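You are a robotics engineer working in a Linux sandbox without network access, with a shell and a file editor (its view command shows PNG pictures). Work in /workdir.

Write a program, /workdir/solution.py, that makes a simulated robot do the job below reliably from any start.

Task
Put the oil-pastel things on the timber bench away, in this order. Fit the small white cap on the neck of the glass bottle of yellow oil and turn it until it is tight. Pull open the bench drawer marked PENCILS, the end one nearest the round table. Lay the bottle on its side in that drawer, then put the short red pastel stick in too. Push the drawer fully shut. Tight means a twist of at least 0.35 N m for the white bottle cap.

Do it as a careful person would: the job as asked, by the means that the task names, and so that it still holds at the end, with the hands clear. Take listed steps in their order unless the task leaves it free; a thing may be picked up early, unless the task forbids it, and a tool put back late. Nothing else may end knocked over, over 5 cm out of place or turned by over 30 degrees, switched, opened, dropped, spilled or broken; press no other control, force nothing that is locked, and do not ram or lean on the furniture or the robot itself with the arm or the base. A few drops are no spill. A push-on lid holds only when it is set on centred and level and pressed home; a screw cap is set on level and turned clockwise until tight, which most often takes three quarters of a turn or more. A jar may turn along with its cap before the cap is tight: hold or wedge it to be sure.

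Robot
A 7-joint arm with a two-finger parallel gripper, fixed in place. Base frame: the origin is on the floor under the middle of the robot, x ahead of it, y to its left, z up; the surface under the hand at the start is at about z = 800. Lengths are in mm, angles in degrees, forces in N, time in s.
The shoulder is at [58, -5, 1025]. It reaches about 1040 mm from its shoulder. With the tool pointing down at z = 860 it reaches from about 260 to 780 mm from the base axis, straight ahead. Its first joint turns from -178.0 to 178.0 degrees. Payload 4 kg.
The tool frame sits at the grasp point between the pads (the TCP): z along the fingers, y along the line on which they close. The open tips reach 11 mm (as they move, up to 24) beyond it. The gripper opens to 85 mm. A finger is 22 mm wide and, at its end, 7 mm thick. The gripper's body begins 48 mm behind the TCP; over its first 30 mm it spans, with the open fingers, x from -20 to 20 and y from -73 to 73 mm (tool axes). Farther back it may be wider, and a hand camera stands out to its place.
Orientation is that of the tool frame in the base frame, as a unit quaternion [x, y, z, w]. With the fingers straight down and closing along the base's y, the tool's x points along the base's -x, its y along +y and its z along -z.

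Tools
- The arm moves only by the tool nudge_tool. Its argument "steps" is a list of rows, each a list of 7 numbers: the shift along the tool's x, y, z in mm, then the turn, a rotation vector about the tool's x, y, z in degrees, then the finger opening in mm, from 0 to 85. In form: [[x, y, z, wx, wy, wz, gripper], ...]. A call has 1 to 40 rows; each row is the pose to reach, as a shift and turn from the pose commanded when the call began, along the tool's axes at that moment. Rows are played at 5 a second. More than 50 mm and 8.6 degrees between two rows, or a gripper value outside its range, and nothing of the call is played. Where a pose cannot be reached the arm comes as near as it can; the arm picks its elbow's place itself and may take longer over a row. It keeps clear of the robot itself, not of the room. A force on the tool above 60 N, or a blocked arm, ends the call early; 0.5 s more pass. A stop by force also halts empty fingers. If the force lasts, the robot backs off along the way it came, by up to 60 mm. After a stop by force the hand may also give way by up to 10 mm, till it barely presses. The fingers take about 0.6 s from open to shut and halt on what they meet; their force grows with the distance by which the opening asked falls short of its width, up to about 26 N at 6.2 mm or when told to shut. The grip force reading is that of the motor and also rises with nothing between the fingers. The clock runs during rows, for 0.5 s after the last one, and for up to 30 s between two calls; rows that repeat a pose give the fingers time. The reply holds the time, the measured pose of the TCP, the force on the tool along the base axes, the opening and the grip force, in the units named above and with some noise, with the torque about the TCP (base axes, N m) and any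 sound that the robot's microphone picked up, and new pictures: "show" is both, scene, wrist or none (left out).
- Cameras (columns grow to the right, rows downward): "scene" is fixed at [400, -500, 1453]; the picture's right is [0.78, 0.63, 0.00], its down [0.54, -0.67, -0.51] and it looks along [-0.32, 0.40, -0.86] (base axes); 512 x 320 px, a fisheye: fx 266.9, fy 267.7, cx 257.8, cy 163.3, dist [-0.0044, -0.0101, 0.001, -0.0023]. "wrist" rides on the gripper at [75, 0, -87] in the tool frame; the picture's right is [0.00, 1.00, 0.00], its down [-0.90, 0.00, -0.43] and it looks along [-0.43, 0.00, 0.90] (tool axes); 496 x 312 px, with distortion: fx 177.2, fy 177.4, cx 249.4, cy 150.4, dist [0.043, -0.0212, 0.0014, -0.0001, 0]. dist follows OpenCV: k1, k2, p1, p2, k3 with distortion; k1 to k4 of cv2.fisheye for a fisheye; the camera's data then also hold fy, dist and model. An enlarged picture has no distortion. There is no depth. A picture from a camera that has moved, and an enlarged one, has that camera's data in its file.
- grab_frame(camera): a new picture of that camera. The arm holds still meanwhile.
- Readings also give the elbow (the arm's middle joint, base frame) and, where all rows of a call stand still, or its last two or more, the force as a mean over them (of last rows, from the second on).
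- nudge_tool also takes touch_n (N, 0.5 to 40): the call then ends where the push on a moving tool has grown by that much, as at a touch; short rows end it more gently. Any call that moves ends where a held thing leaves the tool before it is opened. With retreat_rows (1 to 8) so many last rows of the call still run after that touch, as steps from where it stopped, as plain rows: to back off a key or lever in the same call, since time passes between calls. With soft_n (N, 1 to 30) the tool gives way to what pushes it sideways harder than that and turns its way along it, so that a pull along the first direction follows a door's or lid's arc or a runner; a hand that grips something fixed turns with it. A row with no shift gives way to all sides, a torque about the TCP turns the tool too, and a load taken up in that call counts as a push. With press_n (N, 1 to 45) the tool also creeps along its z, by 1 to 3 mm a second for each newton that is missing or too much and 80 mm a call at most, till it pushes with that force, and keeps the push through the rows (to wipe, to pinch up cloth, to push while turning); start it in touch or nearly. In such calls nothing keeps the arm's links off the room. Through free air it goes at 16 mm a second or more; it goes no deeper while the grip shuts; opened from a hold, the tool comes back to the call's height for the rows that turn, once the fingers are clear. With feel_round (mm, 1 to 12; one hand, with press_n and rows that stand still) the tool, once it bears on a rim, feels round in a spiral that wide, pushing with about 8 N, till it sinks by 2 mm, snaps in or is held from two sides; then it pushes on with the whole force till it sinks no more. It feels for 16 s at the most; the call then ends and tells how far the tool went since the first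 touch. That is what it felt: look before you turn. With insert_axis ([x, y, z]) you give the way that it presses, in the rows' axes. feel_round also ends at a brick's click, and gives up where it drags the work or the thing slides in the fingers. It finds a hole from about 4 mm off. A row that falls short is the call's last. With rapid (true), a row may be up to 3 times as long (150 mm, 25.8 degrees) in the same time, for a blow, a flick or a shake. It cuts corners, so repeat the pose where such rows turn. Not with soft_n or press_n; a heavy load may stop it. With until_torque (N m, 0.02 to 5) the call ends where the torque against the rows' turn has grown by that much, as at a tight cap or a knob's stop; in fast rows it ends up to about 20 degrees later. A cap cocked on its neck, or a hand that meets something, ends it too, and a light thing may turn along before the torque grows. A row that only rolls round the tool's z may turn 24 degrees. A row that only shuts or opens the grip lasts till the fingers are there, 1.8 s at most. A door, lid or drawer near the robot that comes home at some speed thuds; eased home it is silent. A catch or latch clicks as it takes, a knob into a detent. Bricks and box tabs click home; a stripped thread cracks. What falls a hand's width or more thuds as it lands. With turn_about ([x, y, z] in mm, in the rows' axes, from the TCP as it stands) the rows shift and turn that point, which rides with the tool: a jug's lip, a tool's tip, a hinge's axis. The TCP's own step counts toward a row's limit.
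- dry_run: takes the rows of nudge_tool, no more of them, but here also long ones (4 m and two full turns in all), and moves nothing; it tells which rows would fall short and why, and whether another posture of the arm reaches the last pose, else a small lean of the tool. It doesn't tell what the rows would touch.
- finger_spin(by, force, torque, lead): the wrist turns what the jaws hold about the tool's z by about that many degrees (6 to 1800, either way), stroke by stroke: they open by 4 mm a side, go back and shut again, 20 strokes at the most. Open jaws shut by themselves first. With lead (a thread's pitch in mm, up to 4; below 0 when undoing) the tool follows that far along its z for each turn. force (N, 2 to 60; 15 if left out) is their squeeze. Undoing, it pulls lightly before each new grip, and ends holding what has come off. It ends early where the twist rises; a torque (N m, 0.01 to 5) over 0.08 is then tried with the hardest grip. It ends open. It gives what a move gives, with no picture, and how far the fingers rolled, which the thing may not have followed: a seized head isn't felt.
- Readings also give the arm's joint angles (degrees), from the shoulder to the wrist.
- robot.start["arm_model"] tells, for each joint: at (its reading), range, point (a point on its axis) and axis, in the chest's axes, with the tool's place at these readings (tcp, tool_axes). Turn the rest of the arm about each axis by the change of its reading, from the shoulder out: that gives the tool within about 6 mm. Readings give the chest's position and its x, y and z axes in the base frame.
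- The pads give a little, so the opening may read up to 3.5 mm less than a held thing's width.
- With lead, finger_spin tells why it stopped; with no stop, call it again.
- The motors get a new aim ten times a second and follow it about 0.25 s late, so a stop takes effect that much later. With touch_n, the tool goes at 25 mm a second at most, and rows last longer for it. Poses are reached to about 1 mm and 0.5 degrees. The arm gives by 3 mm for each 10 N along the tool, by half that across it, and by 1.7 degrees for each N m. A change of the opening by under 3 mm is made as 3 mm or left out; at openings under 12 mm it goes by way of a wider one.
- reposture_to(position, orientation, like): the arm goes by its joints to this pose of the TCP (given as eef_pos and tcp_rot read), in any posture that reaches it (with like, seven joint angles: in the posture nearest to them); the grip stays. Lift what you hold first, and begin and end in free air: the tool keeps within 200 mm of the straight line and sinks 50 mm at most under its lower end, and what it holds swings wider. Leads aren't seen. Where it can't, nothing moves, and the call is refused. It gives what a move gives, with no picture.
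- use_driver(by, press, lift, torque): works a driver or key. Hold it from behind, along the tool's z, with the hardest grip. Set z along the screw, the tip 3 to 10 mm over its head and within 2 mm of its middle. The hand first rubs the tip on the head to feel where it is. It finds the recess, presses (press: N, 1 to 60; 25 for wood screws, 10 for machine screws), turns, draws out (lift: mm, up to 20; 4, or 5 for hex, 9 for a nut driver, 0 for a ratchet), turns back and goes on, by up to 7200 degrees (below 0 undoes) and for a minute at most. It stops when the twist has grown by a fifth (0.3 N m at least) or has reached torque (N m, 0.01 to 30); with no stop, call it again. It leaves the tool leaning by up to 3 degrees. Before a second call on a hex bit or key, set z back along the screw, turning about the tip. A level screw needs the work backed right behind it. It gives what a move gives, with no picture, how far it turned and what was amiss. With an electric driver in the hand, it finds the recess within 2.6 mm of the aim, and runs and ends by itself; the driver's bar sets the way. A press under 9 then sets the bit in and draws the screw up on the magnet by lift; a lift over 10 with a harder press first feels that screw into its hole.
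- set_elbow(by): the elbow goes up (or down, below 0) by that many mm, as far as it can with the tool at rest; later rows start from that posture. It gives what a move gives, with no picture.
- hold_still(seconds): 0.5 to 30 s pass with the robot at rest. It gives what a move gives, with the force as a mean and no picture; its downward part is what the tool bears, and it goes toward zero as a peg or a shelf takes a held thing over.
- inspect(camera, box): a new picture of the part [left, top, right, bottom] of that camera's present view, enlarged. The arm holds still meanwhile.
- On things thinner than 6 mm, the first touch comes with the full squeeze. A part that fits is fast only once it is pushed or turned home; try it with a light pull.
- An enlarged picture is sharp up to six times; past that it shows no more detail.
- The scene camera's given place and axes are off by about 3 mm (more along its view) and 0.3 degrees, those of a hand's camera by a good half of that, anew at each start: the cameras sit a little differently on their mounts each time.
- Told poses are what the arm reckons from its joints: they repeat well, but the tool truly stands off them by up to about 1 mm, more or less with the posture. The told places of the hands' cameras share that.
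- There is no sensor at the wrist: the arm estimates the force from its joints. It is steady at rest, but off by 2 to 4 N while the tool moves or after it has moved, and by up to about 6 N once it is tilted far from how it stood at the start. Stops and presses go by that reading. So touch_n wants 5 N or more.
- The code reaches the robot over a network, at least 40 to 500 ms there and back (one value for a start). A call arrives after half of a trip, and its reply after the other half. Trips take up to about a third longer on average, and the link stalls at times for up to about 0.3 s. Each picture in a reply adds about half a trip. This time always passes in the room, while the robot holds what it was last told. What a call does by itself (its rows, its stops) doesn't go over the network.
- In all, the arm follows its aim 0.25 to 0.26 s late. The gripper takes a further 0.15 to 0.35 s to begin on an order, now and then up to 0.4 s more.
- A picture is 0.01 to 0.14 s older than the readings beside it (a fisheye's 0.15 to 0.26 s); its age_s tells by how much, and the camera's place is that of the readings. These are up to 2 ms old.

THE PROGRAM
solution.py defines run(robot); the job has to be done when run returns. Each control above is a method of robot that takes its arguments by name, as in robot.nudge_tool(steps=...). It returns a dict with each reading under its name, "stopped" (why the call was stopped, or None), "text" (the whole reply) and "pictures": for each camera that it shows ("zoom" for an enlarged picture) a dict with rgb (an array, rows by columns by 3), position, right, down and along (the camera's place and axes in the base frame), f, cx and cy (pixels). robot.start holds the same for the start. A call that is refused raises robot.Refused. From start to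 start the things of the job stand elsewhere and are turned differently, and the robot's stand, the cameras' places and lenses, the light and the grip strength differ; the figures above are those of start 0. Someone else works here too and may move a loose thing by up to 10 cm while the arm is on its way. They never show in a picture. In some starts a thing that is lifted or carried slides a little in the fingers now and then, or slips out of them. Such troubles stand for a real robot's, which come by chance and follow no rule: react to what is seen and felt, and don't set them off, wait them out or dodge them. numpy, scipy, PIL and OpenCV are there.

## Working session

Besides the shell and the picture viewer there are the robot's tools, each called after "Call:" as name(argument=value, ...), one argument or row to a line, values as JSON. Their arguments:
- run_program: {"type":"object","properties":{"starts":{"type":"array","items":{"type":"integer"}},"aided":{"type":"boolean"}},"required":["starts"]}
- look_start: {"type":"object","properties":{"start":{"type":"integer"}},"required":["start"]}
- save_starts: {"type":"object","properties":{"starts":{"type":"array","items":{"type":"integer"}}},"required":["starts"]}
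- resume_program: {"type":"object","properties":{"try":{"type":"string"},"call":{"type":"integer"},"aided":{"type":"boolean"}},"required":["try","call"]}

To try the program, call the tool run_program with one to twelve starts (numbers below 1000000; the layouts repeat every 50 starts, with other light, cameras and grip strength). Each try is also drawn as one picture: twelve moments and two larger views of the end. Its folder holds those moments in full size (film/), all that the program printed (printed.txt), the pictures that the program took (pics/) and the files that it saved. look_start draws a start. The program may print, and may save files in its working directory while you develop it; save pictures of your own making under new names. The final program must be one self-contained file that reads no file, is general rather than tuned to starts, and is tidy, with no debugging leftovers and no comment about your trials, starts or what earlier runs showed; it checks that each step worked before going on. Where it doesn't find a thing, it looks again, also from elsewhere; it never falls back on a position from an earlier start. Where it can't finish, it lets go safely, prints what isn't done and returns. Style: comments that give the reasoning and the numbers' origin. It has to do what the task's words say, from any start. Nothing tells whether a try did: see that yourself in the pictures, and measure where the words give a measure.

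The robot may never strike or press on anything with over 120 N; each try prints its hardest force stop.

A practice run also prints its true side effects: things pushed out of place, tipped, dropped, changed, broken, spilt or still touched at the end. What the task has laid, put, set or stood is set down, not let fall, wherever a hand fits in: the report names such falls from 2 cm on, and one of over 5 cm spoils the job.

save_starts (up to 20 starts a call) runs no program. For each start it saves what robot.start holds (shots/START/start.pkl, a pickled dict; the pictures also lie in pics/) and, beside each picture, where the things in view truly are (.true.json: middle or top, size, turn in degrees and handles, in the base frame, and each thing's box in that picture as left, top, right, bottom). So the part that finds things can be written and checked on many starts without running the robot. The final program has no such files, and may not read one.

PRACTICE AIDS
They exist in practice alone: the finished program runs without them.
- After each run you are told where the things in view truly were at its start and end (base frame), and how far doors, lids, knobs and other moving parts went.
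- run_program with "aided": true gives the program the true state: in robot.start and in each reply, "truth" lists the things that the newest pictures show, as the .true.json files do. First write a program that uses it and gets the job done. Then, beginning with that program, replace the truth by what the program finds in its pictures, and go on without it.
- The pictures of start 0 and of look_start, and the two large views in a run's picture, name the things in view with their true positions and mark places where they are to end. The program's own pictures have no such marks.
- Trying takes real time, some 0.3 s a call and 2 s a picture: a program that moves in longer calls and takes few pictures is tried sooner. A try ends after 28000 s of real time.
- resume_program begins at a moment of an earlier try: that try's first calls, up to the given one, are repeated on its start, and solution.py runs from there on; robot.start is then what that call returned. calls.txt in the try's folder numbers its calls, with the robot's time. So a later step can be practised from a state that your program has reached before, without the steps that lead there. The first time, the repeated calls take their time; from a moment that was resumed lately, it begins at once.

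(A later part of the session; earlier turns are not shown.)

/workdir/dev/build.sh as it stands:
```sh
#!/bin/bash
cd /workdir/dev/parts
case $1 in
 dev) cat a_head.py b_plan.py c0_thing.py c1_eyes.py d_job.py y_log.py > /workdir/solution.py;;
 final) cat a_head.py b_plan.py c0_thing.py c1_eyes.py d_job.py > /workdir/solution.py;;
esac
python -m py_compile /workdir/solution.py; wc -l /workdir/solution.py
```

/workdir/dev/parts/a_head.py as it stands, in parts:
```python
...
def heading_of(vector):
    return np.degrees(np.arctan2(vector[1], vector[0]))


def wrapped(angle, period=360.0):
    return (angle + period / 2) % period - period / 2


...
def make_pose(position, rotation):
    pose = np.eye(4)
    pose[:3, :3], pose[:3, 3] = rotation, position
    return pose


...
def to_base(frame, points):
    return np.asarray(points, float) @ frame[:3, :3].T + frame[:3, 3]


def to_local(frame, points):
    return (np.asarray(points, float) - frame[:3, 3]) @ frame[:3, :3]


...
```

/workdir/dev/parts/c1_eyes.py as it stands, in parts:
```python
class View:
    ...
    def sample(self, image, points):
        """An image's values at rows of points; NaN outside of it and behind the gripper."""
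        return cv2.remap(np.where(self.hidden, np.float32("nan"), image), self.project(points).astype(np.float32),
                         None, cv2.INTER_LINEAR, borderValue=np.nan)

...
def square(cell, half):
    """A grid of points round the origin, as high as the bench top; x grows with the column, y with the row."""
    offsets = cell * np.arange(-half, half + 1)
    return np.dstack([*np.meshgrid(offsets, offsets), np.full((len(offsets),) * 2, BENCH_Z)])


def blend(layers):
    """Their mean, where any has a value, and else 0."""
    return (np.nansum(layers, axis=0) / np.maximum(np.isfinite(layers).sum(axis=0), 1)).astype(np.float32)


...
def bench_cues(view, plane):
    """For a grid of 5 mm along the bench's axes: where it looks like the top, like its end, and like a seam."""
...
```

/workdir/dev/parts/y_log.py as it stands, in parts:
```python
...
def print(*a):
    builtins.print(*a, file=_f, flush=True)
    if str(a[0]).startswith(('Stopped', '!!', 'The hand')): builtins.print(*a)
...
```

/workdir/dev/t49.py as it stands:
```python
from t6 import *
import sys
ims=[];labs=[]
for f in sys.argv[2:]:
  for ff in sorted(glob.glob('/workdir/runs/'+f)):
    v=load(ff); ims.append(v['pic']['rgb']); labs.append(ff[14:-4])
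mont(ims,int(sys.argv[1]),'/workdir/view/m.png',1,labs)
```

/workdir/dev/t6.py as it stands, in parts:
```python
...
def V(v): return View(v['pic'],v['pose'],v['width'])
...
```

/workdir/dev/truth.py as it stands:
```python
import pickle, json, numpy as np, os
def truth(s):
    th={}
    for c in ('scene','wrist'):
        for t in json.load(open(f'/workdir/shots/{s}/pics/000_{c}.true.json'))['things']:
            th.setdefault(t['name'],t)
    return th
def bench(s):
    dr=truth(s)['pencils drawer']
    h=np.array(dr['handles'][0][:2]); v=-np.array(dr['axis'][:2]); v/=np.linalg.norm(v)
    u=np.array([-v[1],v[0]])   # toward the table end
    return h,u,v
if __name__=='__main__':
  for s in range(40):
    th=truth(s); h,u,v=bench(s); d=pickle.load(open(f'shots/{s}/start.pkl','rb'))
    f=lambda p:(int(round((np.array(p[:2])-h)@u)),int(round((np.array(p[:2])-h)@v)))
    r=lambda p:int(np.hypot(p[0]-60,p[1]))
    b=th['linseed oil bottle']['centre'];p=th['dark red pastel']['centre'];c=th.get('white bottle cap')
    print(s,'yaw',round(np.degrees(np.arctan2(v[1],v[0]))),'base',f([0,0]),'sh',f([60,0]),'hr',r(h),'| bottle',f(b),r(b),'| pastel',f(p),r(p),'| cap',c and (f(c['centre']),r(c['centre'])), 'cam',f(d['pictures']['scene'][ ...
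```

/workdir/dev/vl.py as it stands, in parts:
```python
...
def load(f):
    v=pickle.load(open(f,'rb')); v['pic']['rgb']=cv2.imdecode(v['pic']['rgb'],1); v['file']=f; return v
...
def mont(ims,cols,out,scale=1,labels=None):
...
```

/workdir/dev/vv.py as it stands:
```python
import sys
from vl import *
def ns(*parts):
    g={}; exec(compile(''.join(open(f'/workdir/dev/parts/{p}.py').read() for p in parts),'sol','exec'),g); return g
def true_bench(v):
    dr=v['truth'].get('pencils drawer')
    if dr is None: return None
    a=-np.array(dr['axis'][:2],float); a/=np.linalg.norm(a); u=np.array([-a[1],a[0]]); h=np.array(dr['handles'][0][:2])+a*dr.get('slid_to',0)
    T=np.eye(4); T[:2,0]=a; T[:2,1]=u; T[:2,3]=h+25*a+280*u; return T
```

View /workdir/runs/053_start45/film.png

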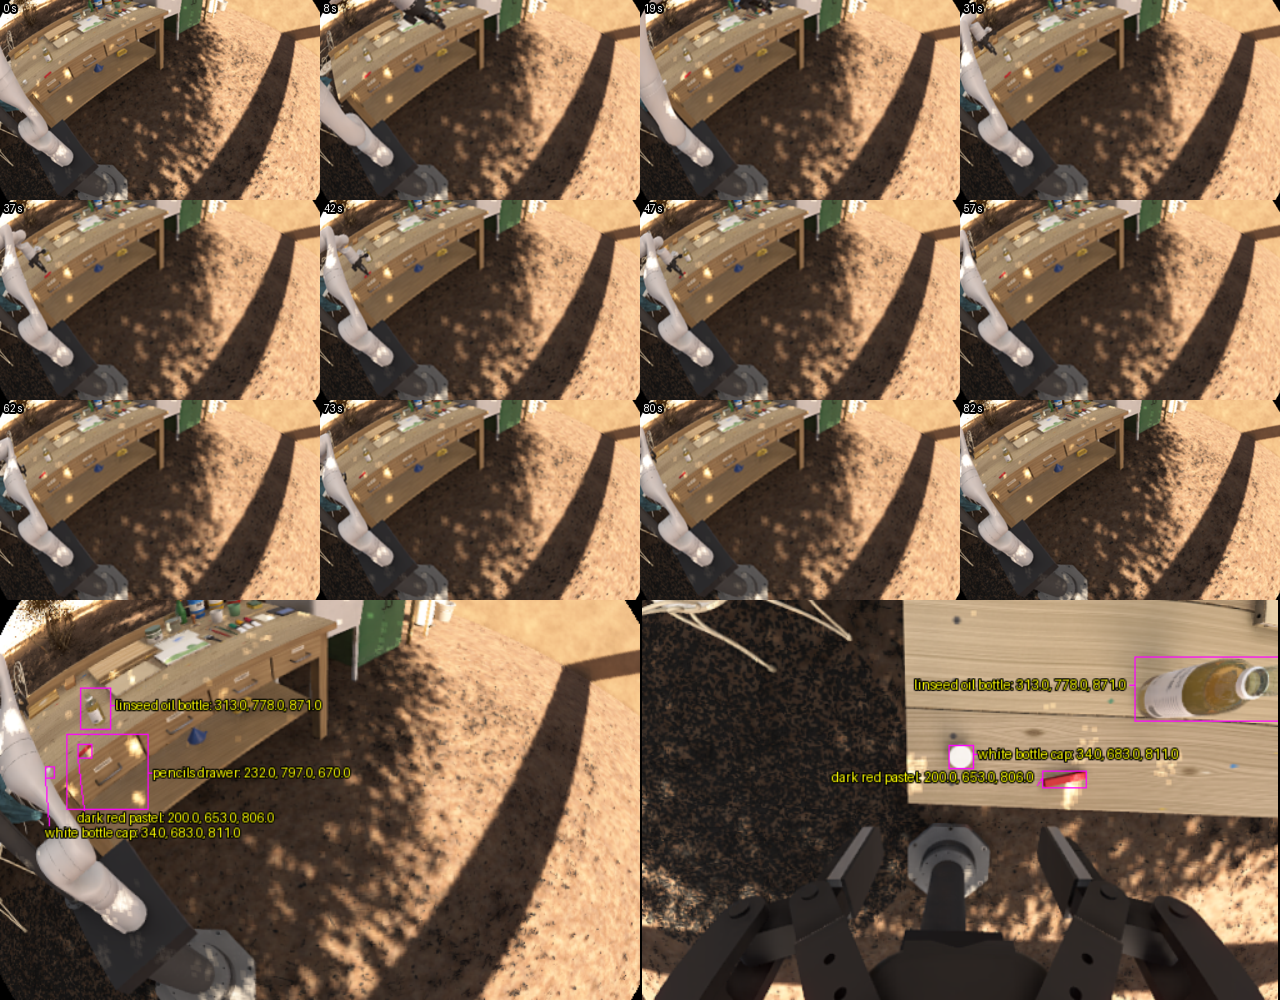

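View /workdir/runs/053_start48/film.png

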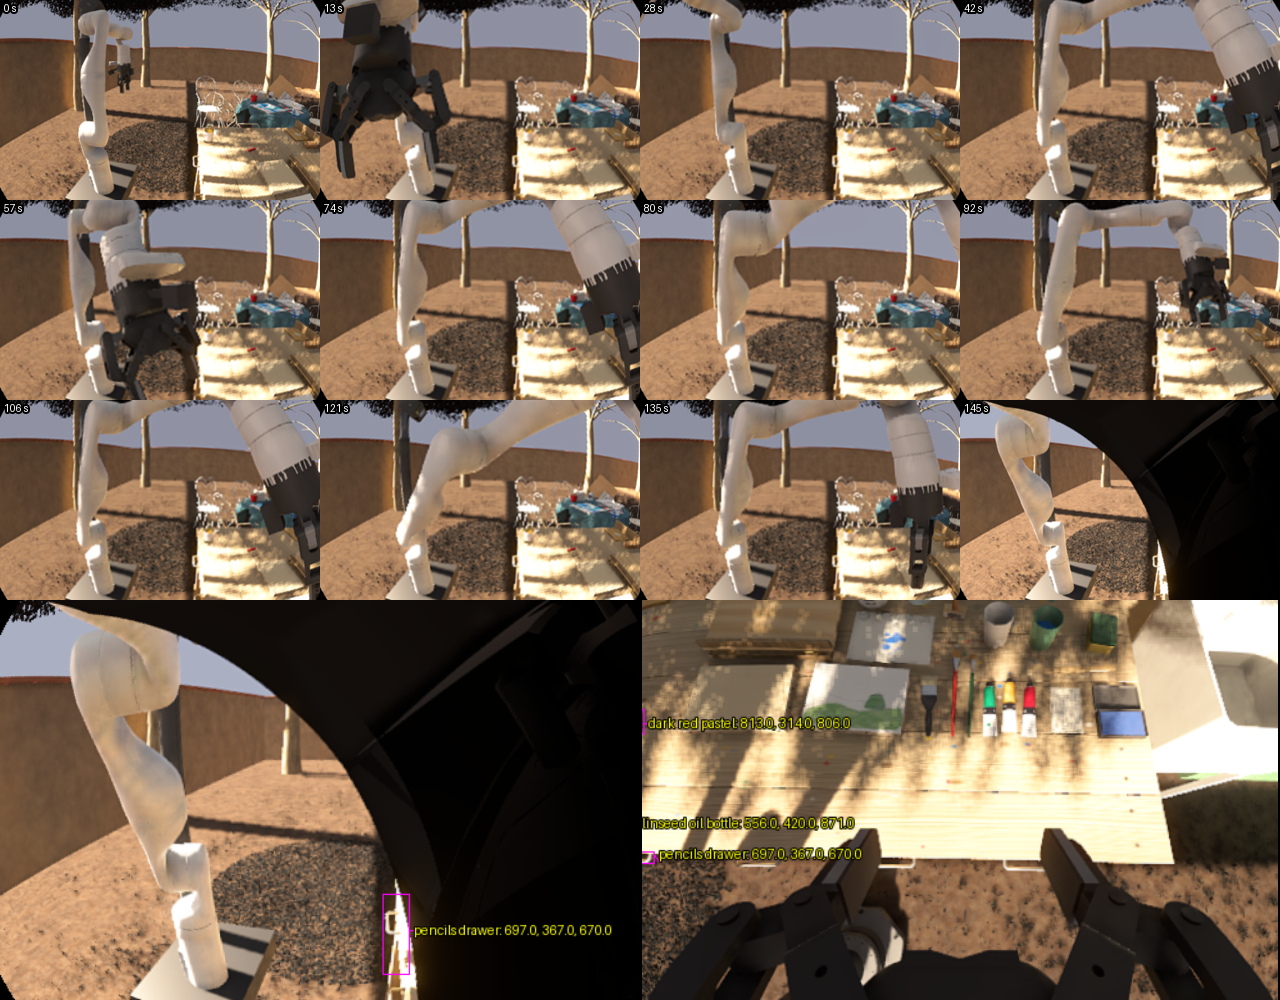

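```bash
cd /workdir; ls runs/053_start45 runs/053_start45/pics runs/053_start48/pics | tr '\n' ' ' | cut -c1-3000; cat dev/fk.sh; cat dev/fake.py
```

```text
runs/053_start45: calls.txt film film.png pics printed.txt solution.py  runs/053_start45/pics: 000_scene.json 000_scene.png 000_wrist.json 000_wrist.png 002_wrist.json 002_wrist.png 005_wrist.json 005_wrist.png 007_wrist.json 007_wrist.png 011_wrist.json 011_wrist.png 013_wrist.json 013_wrist.png 015_zoom.json 015_zoom.png 016_zoom.json 016_zoom.png 017_zoom.json 017_zoom.png 021_zoom.json 021_zoom.png 023_zoom.json 023_zoom.png 027_zoom.json 027_zoom.png 042_zoom.json 042_zoom.png 044_zoom.json 044_zoom.png 048_zoom.json 048_zoom.png  runs/053_start48/pics: 000_scene.json 000_scene.png 000_wrist.json 000_wrist.png 003_wrist.json 003_wrist.png 005_wrist.json 005_wrist.png 008_wrist.json 008_wrist.png 011_wrist.json 011_wrist.png 013_wrist.json 013_wrist.png 016_wrist.json 016_wrist.png 018_wrist.json 018_wrist.png 021_wrist.json 021_wrist.png 024_wrist.json 024_wrist.png 027_wrist.json 027_wrist.png 029_wrist.json 029_wrist.png 032_wrist.json 032_wrist.png 034_wrist.json 034_wrist.png 038_wrist.json 038_wrist.png 040_wrist.json 040_wrist.png 041_zoom.json 041_zoom.png 042_zoom.json 042_zoom.png 043_zoom.json 043_zoom.png 044_zoom.json 044_zoom.png 046_zoom.json 046_zoom.png 047_zoom.json 047_zoom.png 048_zoom.json 048_zoom.png 049_zoom.json 049_zoom.png 050_zoom.json 050_zoom.png 053_wrist.json 053_wrist.png 054_zoom.json 054_zoom.png 055_zoom.json 055_zoom.png 056_zoom.json 056_zoom.png 057_zoom.json 057_zoom.png 058_zoom.json 058_zoom.png 059_zoom.json 059_zoom.png 062_wrist.json 062_wrist.png 063_zoom.json 063_zoom.png 064_zoom.json 064_zoom.png 065_zoom.json 065_zoom.png 067_wrist.json 067_wrist.png 068_zoom.json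 068_zoom.png 069_zoom.json 069_zoom.png 071_zoom.json 071_zoom.png 075_wrist.json 075_wrist.png 076_zoom.json 076_zoom.png 077_zoom.json 077_zoom.png 078_zoom.json 078_zoom.png 080_zoom.json 080_zoom.png 082_zoom.json 082_zoom.png 083_zoom.json 083_zoom.png 084_zoom.json 084_zoom.png 085_zoom.json 085_zoom.png 086_zoom.json 086_zoom.png 089_zoom.json 089_zoom.png 090_zoom.json 090_zoom.png 091_zoom.json 091_zoom.png 092_zoom.json 092_zoom.png 093_zoom.json 093_zoom.png 094_zoom.json 094_zoom.png 095_zoom.json 095_zoom.png 096_zoom.json 096_zoom.png 099_zoom.json 099_zoom.png 100_zoom.json 100_zoom.png 101_zoom.json 101_zoom.png 102_zoom.json 102_zoom.png 103_zoom.json 103_zoom.png 104_zoom.json 104_zoom.png 106_zoom.json 106_zoom.png 108_zoom.json 108_zoom.png 109_zoom.json 109_zoom.png 110_zoom.json 110_zoom.png 111_zoom.json 111_zoom.png 112_zoom.json 112_zoom.png 116_zoom.json 116_zoom.png 117_zoom.json 117_zoom.png 118_zoom.json 118_zoom.png 119_zoom.json 119_zoom.png 120_zoom.json 120_zoom.png 121_zoom.json 121_zoom.png 
#!/bin/bash
# fk.sh A B : run fake on A..B in two halves
export OMP_NUM_THREADS=1; M=$(( ($1+$2)/2 ))
(python /workdir/dev/fake.py $(seq $1 $M | awk '$1%50<40') > /tmp/a.txt 2>&1 &  python /workdir/dev/fake.py $(seq $((M+1)) $2 | awk '$1%50<40') > /tmp/b.txt 2>&1; wait)
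cat /tmp/a.txt /tmp/b.txt | sed -E 's/ Not done.*//' | cut -c1-240
"""Offline kinematic stand-in for the robot, to test the planner on all layouts."""
import sys,pickle,time,numpy as np
sys.path.insert(0,'/workdir/dev')
import truth as TR
src=''.join(open(f'/workdir/dev/parts/{p}.py').read() for p in ('a_head','b_plan','c0_thing','c1_eyes','d_job'))
exec(compile(src,'sol','exec'))
class World: pass
W=World()
def rough_bench(v): return W.bench
def fit_bench(v,b): return W.bench,1
def mover(name):
    if W.move==name and W.things[name].on_top and W.rng.random()<0.35:
        W.move=None; t=W.things[name]
        for _ in range(200):
            m=t.middle+W.rng.uniform(40,100)*level(W.rng.uniform(0,360)); x,y,_=to_local(W.bench,m)
            if x>35 and y<-35 and (x<CLUTTER_X-35 or y>CLUTTER_Y+35) and apart(m,(60,0))<1000 and all(apart(m,o.middle)>80 for o in W.things.values() if o.name!=name):
                W.things[name]=t._replace(middle=m); W.log.append('MOVE:'+name); break
class Eyes:
    def __init__(s,h): s.hand=h
    def view(s): return None
    def zoom(s,*a): return None
    def seen(s,n):
        t=W.things[n]._replace(capped=W.job.capped)
        if n=='cap' and t.lying and level(t.heading)@(to_base(s.hand.pose,CAMERA_IN_TOOL)-t.middle)<0: t=t._replace(heading=t.heading+180)
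        return t
    def find(s,v,g): return s.seen(g[0][0].name)
    def find_again(s,t): mover(t.name); return s.seen(t.name)
    def sag(s,t,g): return 0
    def cap_and_neck(s,c,b): return c.middle,at_height(b.middle,943)
    def find_handle(s,b,e): return e
def stack():
    f=sys._getframe(1); o={}
    while f: o.setdefault(f.f_code.co_name,f.f_locals); f=f.f_back
    return o
class Fake:
    class Refused(Exception): pass
    def __init__(s,st):
        s.start=st; s.pl=Planner(st); s.q=np.array(st['joint angles']); s.t=0; s.minc=99; s.minj=99; s.w=85; s.calls=0; s.held=None; s.M=0
    def P(s): return s.pl.forward(s.q[None])[0][0]
    def reply(s,stopped=None):
        P=s.P(); s.calls+=1
        return {'eef_pos':P[:3,3].tolist(),'tcp_rot':Rotation.from_matrix(P[:3,:3]).as_quat().tolist(),'joint angles':s.q.tolist(),'grip_width':s.w,'stopped':stopped,'moment':[0,0,s.M],'force':[0,0,0]}
    def check(s,st):
        j=W.job
        if j.bench is None: return
        keep=j.things; name=s.held[0] if s.held else st.get('pick',{}).get('name') or getattr(st.get('move_on_bench',{}).get('moved'),'name',None)
        j.things={k:t for k,t in W.things.items() if k!=name and not (k=='bottle' and ('cap_bottle' in st and 'rearrange' not in st and 'pick' not in st or 'lay_bottle' in st)) and not (k=='pastel' and 'put_pastel' in st) and not (k=='cap' and 'let_go' in st)}
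        ob=j.obstacles(drawer='slide_drawer' not in st); j.things=keep
        c=s.pl.clearance(s.q[None],ob,min(j.hand.opening or s.w,85))[0]; jr=s.pl.joint_room(s.q)
        if (c<-2 or jr<1) and W.warn<2: W.warn+=1; W.log.append(f"!!{'<'.join(list(st)[3:7])} c{c:.0f} j{jr:.0f}")
        s.minc=min(s.minc,c); s.minj=min(s.minj,jr)
    def nudge_tool(s,steps,**kw):
        P=s.P(); st=stack()
        steps=np.array(steps); d=np.diff(np.vstack([np.zeros(7),steps]),axis=0)
        assert len(steps)<=40,len(steps)
        assert np.linalg.norm(d[:,:3],axis=1).max()<50 and (np.linalg.norm(d[:,3:6],axis=1).max()<8.6 or abs(d[:,:5]).max()==0)
        stop=None; s.M=0.5*('press_n' in kw)
        if 'feel' in st and 'pick' not in st and 'take_handle' not in st and not ('lay_bottle' in st and 'set_down' not in st and 'rearrange' not in st):
            L=np.linalg.norm(steps[-1,:3]); steps=steps[np.linalg.norm(steps[:,:3],axis=1)<=L-(24 if 'slide_drawer' in st else 44 if 'set_down' in st else 11)]; stop='touch'
        for k,r in enumerate(steps):
            T=P@make_pose(r[:3],Rotation.from_rotvec(r[3:6],degrees=True).as_matrix())
            q,e=s.pl.solve(T[None],s.q[None],8); s.q=q[0]; s.t+=.2
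            if k%3==0 or k==len(steps)-1: s.check(st)
        g=W.job.hand.opening; s.t+=.8; P=s.P()
        if g==0 and 'grip' in st:
            if 'pick' in st:
                s.w=st['pick']['width']; t=W.things[st['pick']['name']]
                s.held=(t.name,to_local(P,t.middle),(level(t.heading) if t.lying else -UP if t.inverted else UP)@P[:3,:3])
            elif 'take_handle' in st: s.w=10
        elif g>0:
            s.w=g
            if s.held:
                n,m,a=s.held; s.held=None; a=P[:3,:3]@a; m=to_base(P,m); t=W.things[n]._replace(middle=m,heading=heading_of(a),lying=abs(a[2])<.5,capped=W.job.capped,inverted=a[2]<-.5)
                if m[2]>930: del W.things[n]
                else:
                    t=t.resting_on(BENCH_Z if m[2]>790 else DRAWER_FLOOR_Z)
                    if n=='bottle' and t.lying:
                        x,y,_=to_local(W.bench,t.middle); W.log.append(f'[bottle {x:.0f},{y-DRAWER_Y:.0f} h{wrapped(t.heading-W.job.inward):.0f} pull {W.job.pulled:.0f}]')
                        t=t._replace(middle=t.middle+W.rng.uniform(-18,18)*level(t.heading+90))
                    W.things[n]=t
        return s.reply(stop)
    def reposture_to(s,position,orientation,like):
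        s.t+=abs(np.array(like)-s.q).max()/20; s.q=np.array(like); return s.reply()
_choose=Planner.choose
def choose(self,plans,*a,**k):
    t=time.time(); r=_choose(self,plans,*a,**k); n=sys._getframe(2).f_code.co_name; W.tmax=max(W.tmax,time.time()-t)
    if n not in('run','look_from_above','handle_choice'):
        nm=sys._getframe(2).f_locals['thing'].name if n=='rearrange' else ''
        if n=='cap_bottle' and sys._getframe(2).f_locals['fallen']: n='LY' if W.job.things['cap'].lying else 'INV'
        W.log.append((f"B:{nm}" if nm else n[:3])+('=X' if r is None else f'{r[0].cost:.0f}'))
    return r
Planner.choose=choose
_init=Job.__init__
def init(self,r): _init(self,r); W.job=self
Job.__init__=init
def setup(s,seed):
    th=TR.truth(s); h,u,v=TR.bench(s); rng=W.rng=np.random.default_rng(seed)
    W.bench=make_pose([*(h+25*v+280*u),0],np.array([[*v,0],[*u,0],[0,0,1]]).T)
    b=th['linseed oil bottle']; p=th['dark red pastel']
    W.things={'bottle':Thing('bottle',at_height(b['centre'],871.5)),'cap':Thing('cap',to_base(W.bench,(130,-97,811))),'pastel':Thing('pastel',np.array(p['centre']),p['yaw']+90,True)}
    W.move=None if seed<50 else rng.choice(['bottle','cap','pastel'])
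    if seed>=100:
        while True:
            T={'bottle':Thing('bottle',to_base(W.bench,(rng.uniform(30,490),rng.uniform(-400,-22),871.5))),'cap':Thing('cap',to_base(W.bench,(130,-97,811))),
               'pastel':Thing('pastel',to_base(W.bench,(rng.uniform(30,380),rng.uniform(-580,-100),806)),rng.uniform(0,180),True)}
            x,y,_=to_local(W.bench,T['pastel'].middle)
            if (x<CLUTTER_X-35 or y>CLUTTER_Y+35) and all(apart(t.middle,(60,0))<995 for t in T.values()) and all(apart(a.middle,b.middle)>75 for a,b in itertools.combinations(T.values(),2)): break
        W.things=T
    if seed>=1000:
        while True:
            c=Thing('cap',to_base(W.bench,(130,-97,811))+rng.uniform(0,150)*level(rng.uniform(0,360)),rng.uniform(0,360),seed%3>0,False,seed%3==0).resting_on(800); x,y,_=to_local(W.bench,c.middle)
            if x>20 and y<-20 and all(apart(c.middle,W.things[n].middle)>60 for n in ('bottle','pastel')): break
        W.things['cap']=c; W.move=None
    W.log=[]; W.warn=0; W.tmax=0
if __name__=='__main__':
    for s in map(int,sys.argv[1:]):
        setup(s%50,s); r=Fake(pickle.load(open(f'/workdir/shots/{s%50}/start.pkl','rb'))); t=time.time()
        run(r); print(s,f't{r.t:.0f} cpu{time.time()-t:.0f}/{W.tmax:.0f} c{r.minc:.0f} j{r.minj:.0f}',' '.join(W.log),flush=True)
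```

```bash
cd /workdir/dev; ./build.sh dev; cat bd.py; cat truth.py; ls ../shots | tr '\n' ' '
```

```text
1756 /workdir/solution.py
from t6 import *
import collections,os
def frames():
    F=collections.defaultdict(list)
    for d in sorted(glob.glob('/workdir/runs/02[6-9]_*')+glob.glob('/workdir/runs/0[3-9]*')):
        hs=sorted(glob.glob(d+'/v*_find_handle.pkl'))
        if len(hs)>=2:
            B=load(hs[-1])['bench']; F[int(d.split('start')[1])%50].append((B[0,3],B[1,3],heading_of(B[:3,0])))
    return {k:make_pose((*np.median(v,0)[:2],0),turn('z',np.round(np.median(v,0)[2]/45)*45)) for k,v in F.items()},F
if os.path.exists('/tmp/frames.pkl'): FR=pickle.load(open('/tmp/frames.pkl','rb'))
else:
    FR,F=frames(); pickle.dump(FR,open('/tmp/frames.pkl','wb')); print(len(FR),max(np.ptp(v,axis=0)[:2].max() for v in F.values()),sorted({round(x[2]) for v in F.values() for x in v}))
def cases():
    seen=set()
    for d in sorted(glob.glob('/workdir/runs/02[6-9]_*')+glob.glob('/workdir/runs/0[3-9]*'))[::-1]:
        s=int(d.split('start')[1]); fs=sorted(glob.glob(d+'/v*_find_bench.pkl'))
        if len(fs)<3 or s in seen or s%50 not in FR: continue
        seen.add(s); yield s,fs,FR[s%50]
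def err(B,b): return round(float(np.abs([to_local(B,to_base(b,(0,-283,0)))[0],to_local(B,to_base(b,(200,0,0)))[1]]).max()),1), round(float(wrapped(heading_of(b[:3,0])-heading_of(B[:3,0]))),1)
import pickle, json, numpy as np, os
def truth(s):
    th={}
    for c in ('scene','wrist'):
        for t in json.load(open(f'/workdir/shots/{s}/pics/000_{c}.true.json'))['things']:
            th.setdefault(t['name'],t)
    return th
def bench(s):
    dr=truth(s)['pencils drawer']
    h=np.array(dr['handles'][0][:2]); v=-np.array(dr['axis'][:2]); v/=np.linalg.norm(v)
    u=np.array([-v[1],v[0]])   # toward the table end
    return h,u,v
if __name__=='__main__':
  for s in range(40):
    th=truth(s); h,u,v=bench(s); d=pickle.load(open(f'shots/{s}/start.pkl','rb'))
    f=lambda p:(int(round((np.array(p[:2])-h)@u)),int(round((np.array(p[:2])-h)@v)))
    r=lambda p:int(np.hypot(p[0]-60,p[1]))
    b=th['linseed oil bottle']['centre'];p=th['dark red pastel']['centre'];c=th.get('white bottle cap')
    print(s,'yaw',round(np.degrees(np.arctan2(v[1],v[0]))),'base',f([0,0]),'sh',f([60,0]),'hr',r(h),'| bottle',f(b),r(b),'| pastel',f(p),r(p),'| cap',c and (f(c['centre']),r(c['centre'])), 'cam',f(d['pictures']['scene']['position']),d['pictures']['scene']['position'][2])
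0 1 10 11 12 13 14 15 16 17 18 19 2 20 21 22 23 24 25 26 27 28 29 3 30 31 32 33 34 35 36 37 38 39 4 5 6 7 8 9 
```

Call:
run_program(
  starts=[48],
  aided=true,
)

```text
start 48: the program ran to its end; ended at 142 s after 105 calls; force stops 0; side effects: none; picture: runs/054_start48/film.png
truly, at the start (base frame, mm): linseed oil bottle middle [556.0, 420.0, 871.0], turned -20.0 degrees; pencils drawer middle [697.0, 367.0, 670.0], slid to 0.0 (shut 0.0, open 340.0); dark red pastel middle [813.0, 314.0, 806.0], turned -66.0 degrees
truly, at the end (base frame, mm): linseed oil bottle middle [556.0, 420.0, 871.0], turned -20.0 degrees; pencils drawer middle [697.0, 367.0, 670.0], slid to 0.0 (shut 0.0, open 340.0); dark red pastel middle [813.0, 314.0, 806.0], turned -66.0 degrees
truly, parts that move: pencils drawer slides from 0 (shut) to 340 (open) mm: 0 at the start, 0 to 0 on the way, 0 at the end
Stopped: not found: bottle. Not done: capping the bottle, opening the drawer, laying the bottle in the drawer, putting the pastel in, shutting the drawer.
!! let go 105
```

Call:
save_starts(
  starts=[40,41,42,43,44,45,46,47,48,49],
)

```text
shots/40: start.pkl, pics/000_scene.true.json, pics/000_wrist.true.json
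shots/41: start.pkl, pics/000_scene.true.json, pics/000_wrist.true.json
shots/42: start.pkl, pics/000_scene.true.json, pics/000_wrist.true.json
shots/43: start.pkl, pics/000_scene.true.json, pics/000_wrist.true.json
shots/44: start.pkl, pics/000_scene.true.json, pics/000_wrist.true.json
shots/45: start.pkl, pics/000_scene.true.json, pics/000_wrist.true.json
shots/46: start.pkl, pics/000_scene.true.json, pics/000_wrist.true.json
shots/47: start.pkl, pics/000_scene.true.json, pics/000_wrist.true.json
shots/48: start.pkl, pics/000_scene.true.json, pics/000_wrist.true.json
shots/49: start.pkl, pics/000_scene.true.json, pics/000_wrist.true.json
```

```bash
cd /workdir/dev; grep 'BENCH\|PIC.*find_bench' ../runs/054_start48/log.txt; python t49.py 4 '054_start48/v*_find_bench.pkl'; python - <<'E'
import sys; sys.path.insert(0,'/workdir/dev')
from truth import *
for s in range(50):
    th=truth(s); h,u,v=bench(s); d=pickle.load(open(f'/workdir/shots/{s}/start.pkl','rb'))
    o=h+25*v+283*u; f=lambda p:(int(round((np.array(p[:2])-o)@v)),int(round((np.array(p[:2])-o)@u)))
    sh=np.array(d['arm_model']['point'][0][:2])+d['chest position'][:2]
    r=lambda p:int(np.hypot(*(np.array(p[:2])-sh)))
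    b=th['linseed oil bottle']['centre'];p=th['dark red pastel']['centre']
    print(s,'o',o.round(),'yaw',round(np.degrees(np.arctan2(v[1],v[0]))),'sh',f(sh),'bottle',f(b),r(b),'pastel',f(p),r(p),'cap',r(o+130*v-97*u))
E
```

```text
2 PIC view<find_bench
4 PIC view<find_bench
6 PIC view<find_bench
8 PIC view<find_bench
  BENCH [ 498.5 -189.5] 0.2 0.19
10 PIC view<find_bench
  BENCH [ 506. -134.] -5.6 -0.11
12 PIC view<find_bench
14 PIC view<find_bench
16 PIC view<find_bench
18 PIC view<find_bench
  BENCH [ 498.5 -190.5] 0.2 0.18
20 PIC view<find_bench
  BENCH [ 501.5 -195. ] 0.2 0.24
22 PIC view<find_bench
24 PIC view<find_bench
26 PIC view<find_bench
29 PIC view<find_bench
  BENCH [ 498.5 -190. ] 0.2 0.18
0 o [450. 650.] yaw 0 sh (-390, -650) bottle (285, -361) 734 pastel (146, -499) 556 cap 759
1 o [743.  35.] yaw -45 sh (-458, -508) bottle (160, -270) 662 pastel (314, -232) 819 cap 717
2 o [ 600. -450.] yaw -90 sh (-450, -540) bottle (274, -74) 860 pastel (342, -387) 806 cap 729
3 o [460. 390.] yaw 45 sh (-558, 7) bottle (98, -166) 678 pastel (46, -531) 809 cap 695
4 o [ 900. -250.] yaw -90 sh (-250, -840) bottle (397, -346) 814 pastel (65, -205) 708 cap 834
5 o [550. 600.] yaw 0 sh (-490, -600) bottle (239, -233) 816 pastel (102, -181) 725 cap 798
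6 o [814. 460.] yaw -45 sh (-207, -859) bottle (101, -177) 748 pastel (225, -299) 707 cap 832
7 o [550. 600.] yaw 0 sh (-490, -600) bottle (34, -83) 735 pastel (136, -530) 629 cap 798
8 o [-50. 500.] yaw 90 sh (-500, -110) bottle (395, -255) 906 pastel (225, -144) 725 cap 630
9 o [814.  35.] yaw -45 sh (-508, -558) bottle (196, -204) 787 pastel (254, -423) 773 cap 787
10 o [389. 390.] yaw 45 sh (-508, -43) bottle (37, -227) 574 pastel (224, -310) 779 cap 640
11 o [450. 600.] yaw 0 sh (-390, -600) bottle (315, -120) 853 pastel (165, -263) 649 cap 723
12 o [389. 390.] yaw 45 sh (-508, -43) bottle (300, -25) 807 pastel (32, -270) 585 cap 640
13 o [ 460. -247.] yaw 45 sh (-108, 457) bottle (435, -122) 793 pastel (278, -231) 789 cap 603
14 o [ 460. -247.] yaw 45 sh (-108, 457) bottle (437, -188) 844 pastel (136, -178) 680 cap 602
15 o [500.  50.] yaw 0 sh (-440, -50) bottle (91, -284) 580 pastel (312, -176) 762 cap 571
16 o [-51. 500.] yaw 90 sh (-500, -111) bottle (481, -204) 985 pastel (359, -253) 870 cap 630
17 o [550. 700.] yaw 0 sh (-490, -700) bottle (253, -340) 825 pastel (96, -168) 791 cap 864
18 o [389. 460.] yaw 45 sh (-558, -93) bottle (289, -36) 848 pastel (372, -428) 987 cap 687
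19 o [550. 100.] yaw 0 sh (-490, -100) bottle (484, -204) 979 pastel (273, -311) 791 cap 620
20 o [ 651. -450.] yaw -90 sh (-450, -591) bottle (384, -277) 891 pastel (239, -261) 763 cap 761
21 o [450. 650.] yaw 0 sh (-390, -650) bottle (74, -207) 641 pastel (343, -225) 847 cap 759
22 o [ 460. -176.] yaw 45 sh (-158, 407) bottle (487, -96) 818 pastel (111, -246) 706 cap 580
23 o [400. 650.] yaw 0 sh (-340, -650) bottle (324, -97) 864 pastel (214, -521) 568 cap 725
24 o [450. 600.] yaw 0 sh (-390, -600) bottle (355, -359) 783 pastel (170, -367) 606 cap 723
25 o [ 460. -389.] yaw -45 sh (-557, -8) bottle (417, -154) 985 pastel (127, -576) 889 cap 693
26 o [743.  35.] yaw -45 sh (-458, -508) bottle (31, -69) 656 pastel (297, -264) 792 cap 717
27 o [ 600. -400.] yaw -90 sh (-400, -540) bottle (275, -93) 809 pastel (236, -363) 660 cap 690
28 o [ 551. -400.] yaw -90 sh (-400, -491) bottle (453, -255) 885 pastel (96, -368) 510 cap 660
29 o [ 600. -450.] yaw -90 sh (-450, -540) bottle (389, -203) 904 pastel (355, -356) 825 cap 729
30 o [743.  35.] yaw -45 sh (-458, -508) bottle (233, -364) 705 pastel (152, -286) 648 cap 717
31 o [450. 200.] yaw 90 sh (-200, 390) bottle (445, -119) 821 pastel (357, -313) 896 cap 588
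32 o [778. 141.] yaw -45 sh (-407, -608) bottle (313, -366) 759 pastel (271, -274) 756 cap 741
33 o [500.  50.] yaw 0 sh (-440, -50) bottle (366, -125) 809 pastel (339, -319) 824 cap 571
34 o [460. 390.] yaw 45 sh (-558, 7) bottle (48, -152) 626 pastel (226, -118) 793 cap 695
35 o [ 35. 743.] yaw 45 sh (-507, -543) bottle (266, -330) 802 pastel (309, -209) 882 cap 777
36 o [743.  35.] yaw -45 sh (-458, -508) bottle (308, -207) 822 pastel (356, -421) 818 cap 717
37 o [743. 106.] yaw -45 sh (-408, -558) bottle (395, -217) 872 pastel (136, -406) 564 cap 708
38 o [814. 460.] yaw -45 sh (-208, -859) bottle (296, -385) 691 pastel (194, -135) 828 cap 833
39 o [ 460. -176.] yaw 45 sh (-158, 407) bottle (379, -145) 770 pastel (102, -268) 723 cap 580
40 o [449. 200.] yaw 90 sh (-200, 389) bottle (365, -241) 846 pastel (291, -226) 787 cap 587
41 o [ 460. -176.] yaw 45 sh (-158, 407) bottle (30, -74) 516 pastel (377, -241) 839 cap 580
42 o [500. 250.] yaw 90 sh (-250, 440) bottle (429, -84) 857 pastel (99, -155) 689 cap 657
43 o [743.  35.] yaw -45 sh (-458, -508) bottle (266, -366) 737 pastel (198, -96) 774 cap 717
44 o [814. 460.] yaw -45 sh (-207, -859) bottle (247, -385) 656 pastel (23, -323) 583 cap 833
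45 o [-51. 600.] yaw 90 sh (-600, -111) bottle (178, -364) 818 pastel (9, -289) 634 cap 730
46 o [449. 200.] yaw 90 sh (-200, 389) bottle (421, -181) 842 pastel (309, -314) 867 cap 587
47 o [400. 650.] yaw 0 sh (-340, -650) bottle (338, -159) 837 pastel (62, -432) 457 cap 725
48 o [500. 650.] yaw 0 sh (-440, -650) bottle (56, -230) 649 pastel (313, -336) 815 cap 794
49 o [500. 550.] yaw 0 sh (-440, -550) bottle (166, -377) 630 pastel (284, -268) 777 cap 728
```

View /workdir/view/m.png

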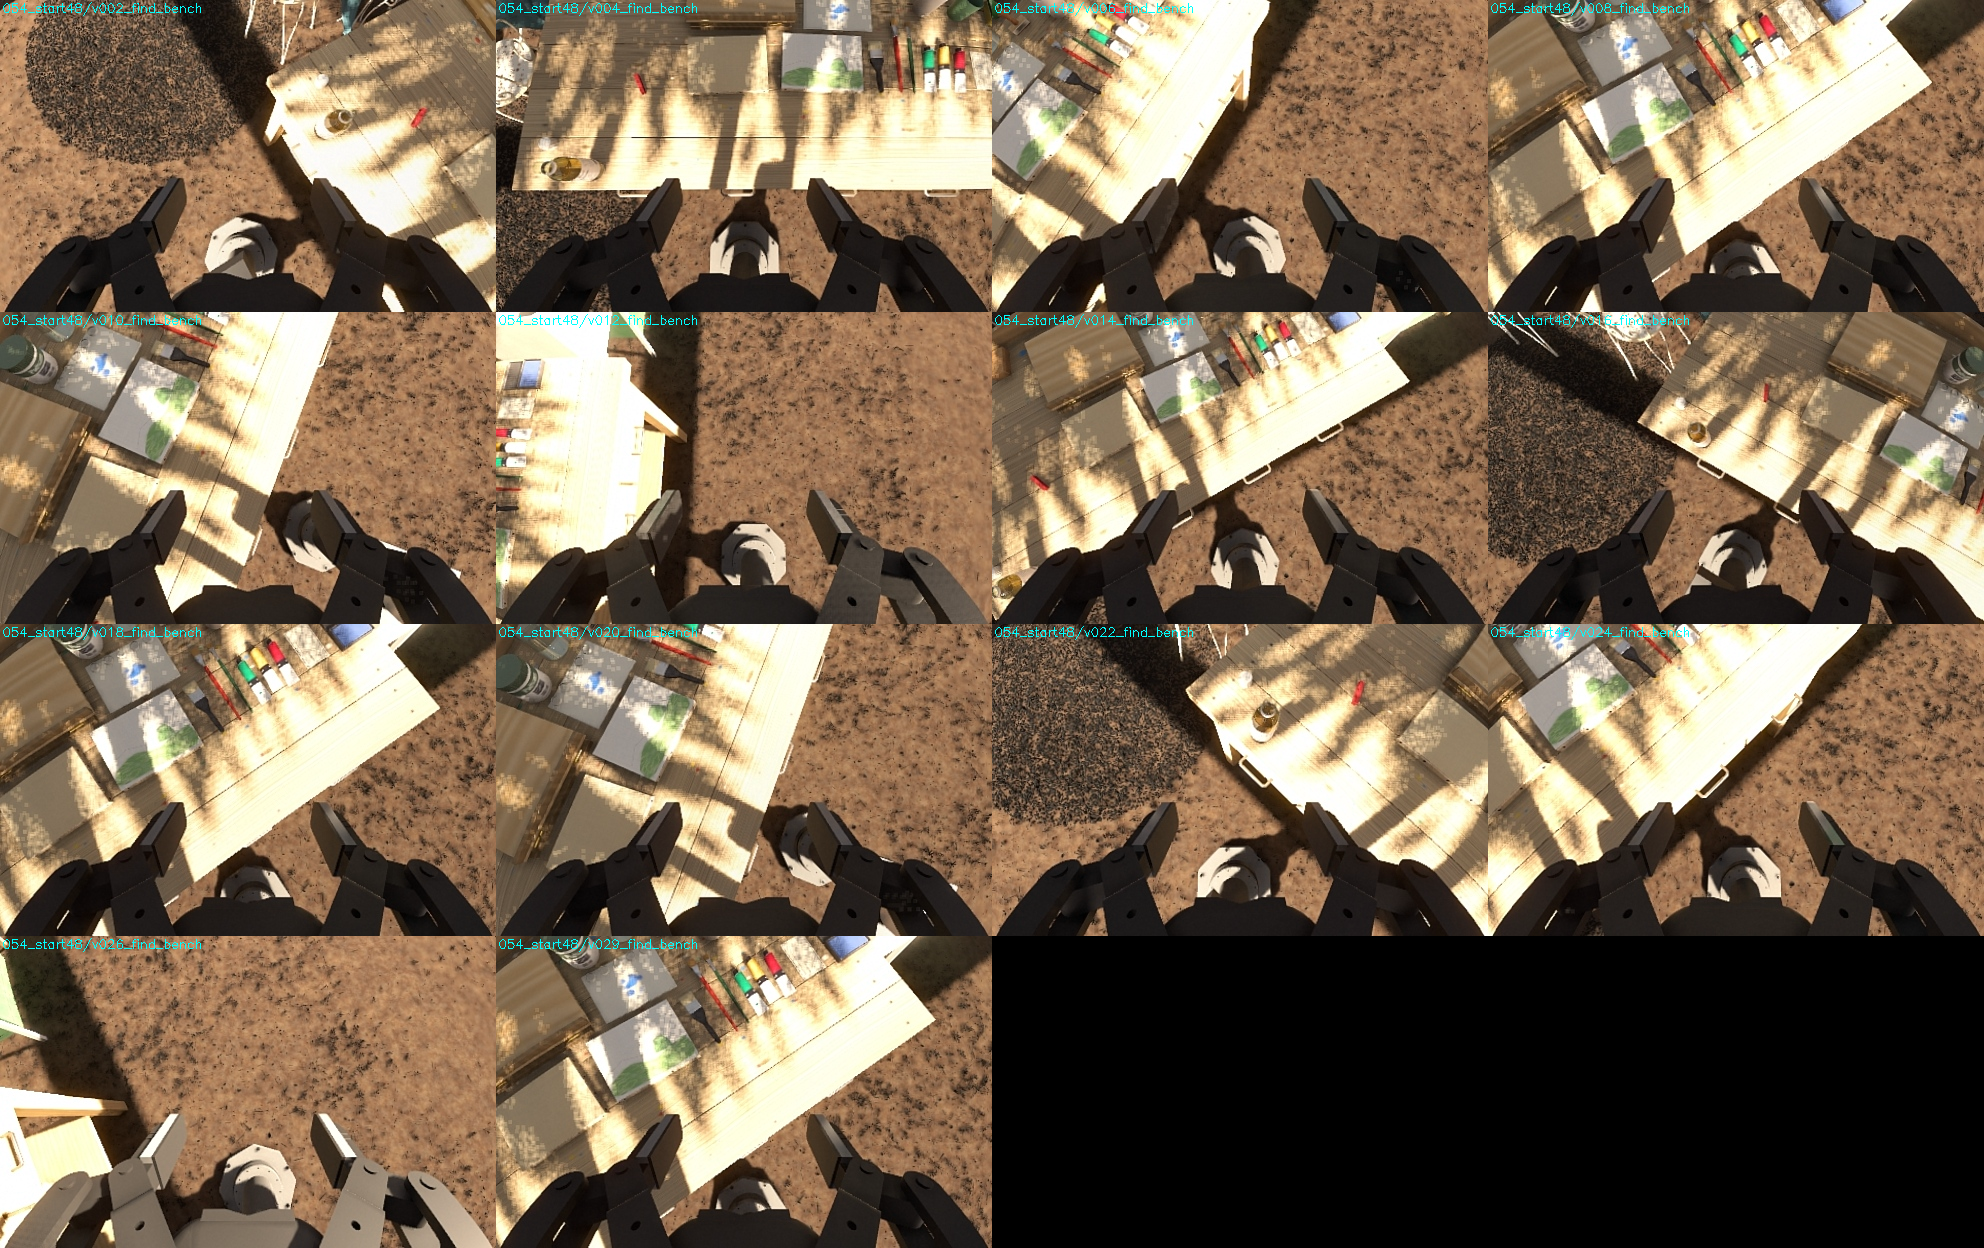

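```bash
cd /workdir/dev; cat > bd.py <<'E'
from t6 import *
import truth as TR
FR={}
for s in range(50):
    h,u,v=TR.bench(s); FR[s]=make_pose([*(h+25*v+283*u),0],np.array([[*v,0],[*u,0],[0,0,1]]).T)
def cases():
    seen=set()
    for d in sorted(glob.glob('/workdir/runs/02[6-9]_*')+glob.glob('/workdir/runs/0[3-9]*'))[::-1]:
        s=int(d.split('start')[1]); fs=sorted(glob.glob(d+'/v*_find_bench.pkl'))
        if len(fs)<3 or s in seen: continue
        seen.add(s); yield s,fs,FR[s%50]
def err(B,b): return round(float(np.abs([to_local(B,to_base(b,(0,-283,0)))[0],to_local(B,to_base(b,(200,0,0)))[1]]).max()),1), round(float(wrapped(heading_of(b[:3,0])-heading_of(B[:3,0]))),1)
E
cat > t58.py <<'E'
from bd import *
import sys
ims=[]
for s,fs,B in cases():
    if str(s) not in sys.argv[1:]: continue
    vs=[load(f) for f in fs[:3]]; views=[V(v) for v in vs]
    grid=square(5.0,260)@B[:3,:3].T
    cues=blend([bench_cues(v,grid) for v in views])
    rgb=np.dstack([blend([w.sample(v['pic']['rgb'][...,c].astype(np.float32),grid) for v,w in zip(vs,views)]) for c in range(3)])
    ims+=[rgb.astype(np.uint8)[::-1]]+[np.uint8(127+127*c)[::-1] for c in cues]
mont(ims,4,'/workdir/view/m.png',1)
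E
python t58.py 48 289
```

```text
(no output)
```

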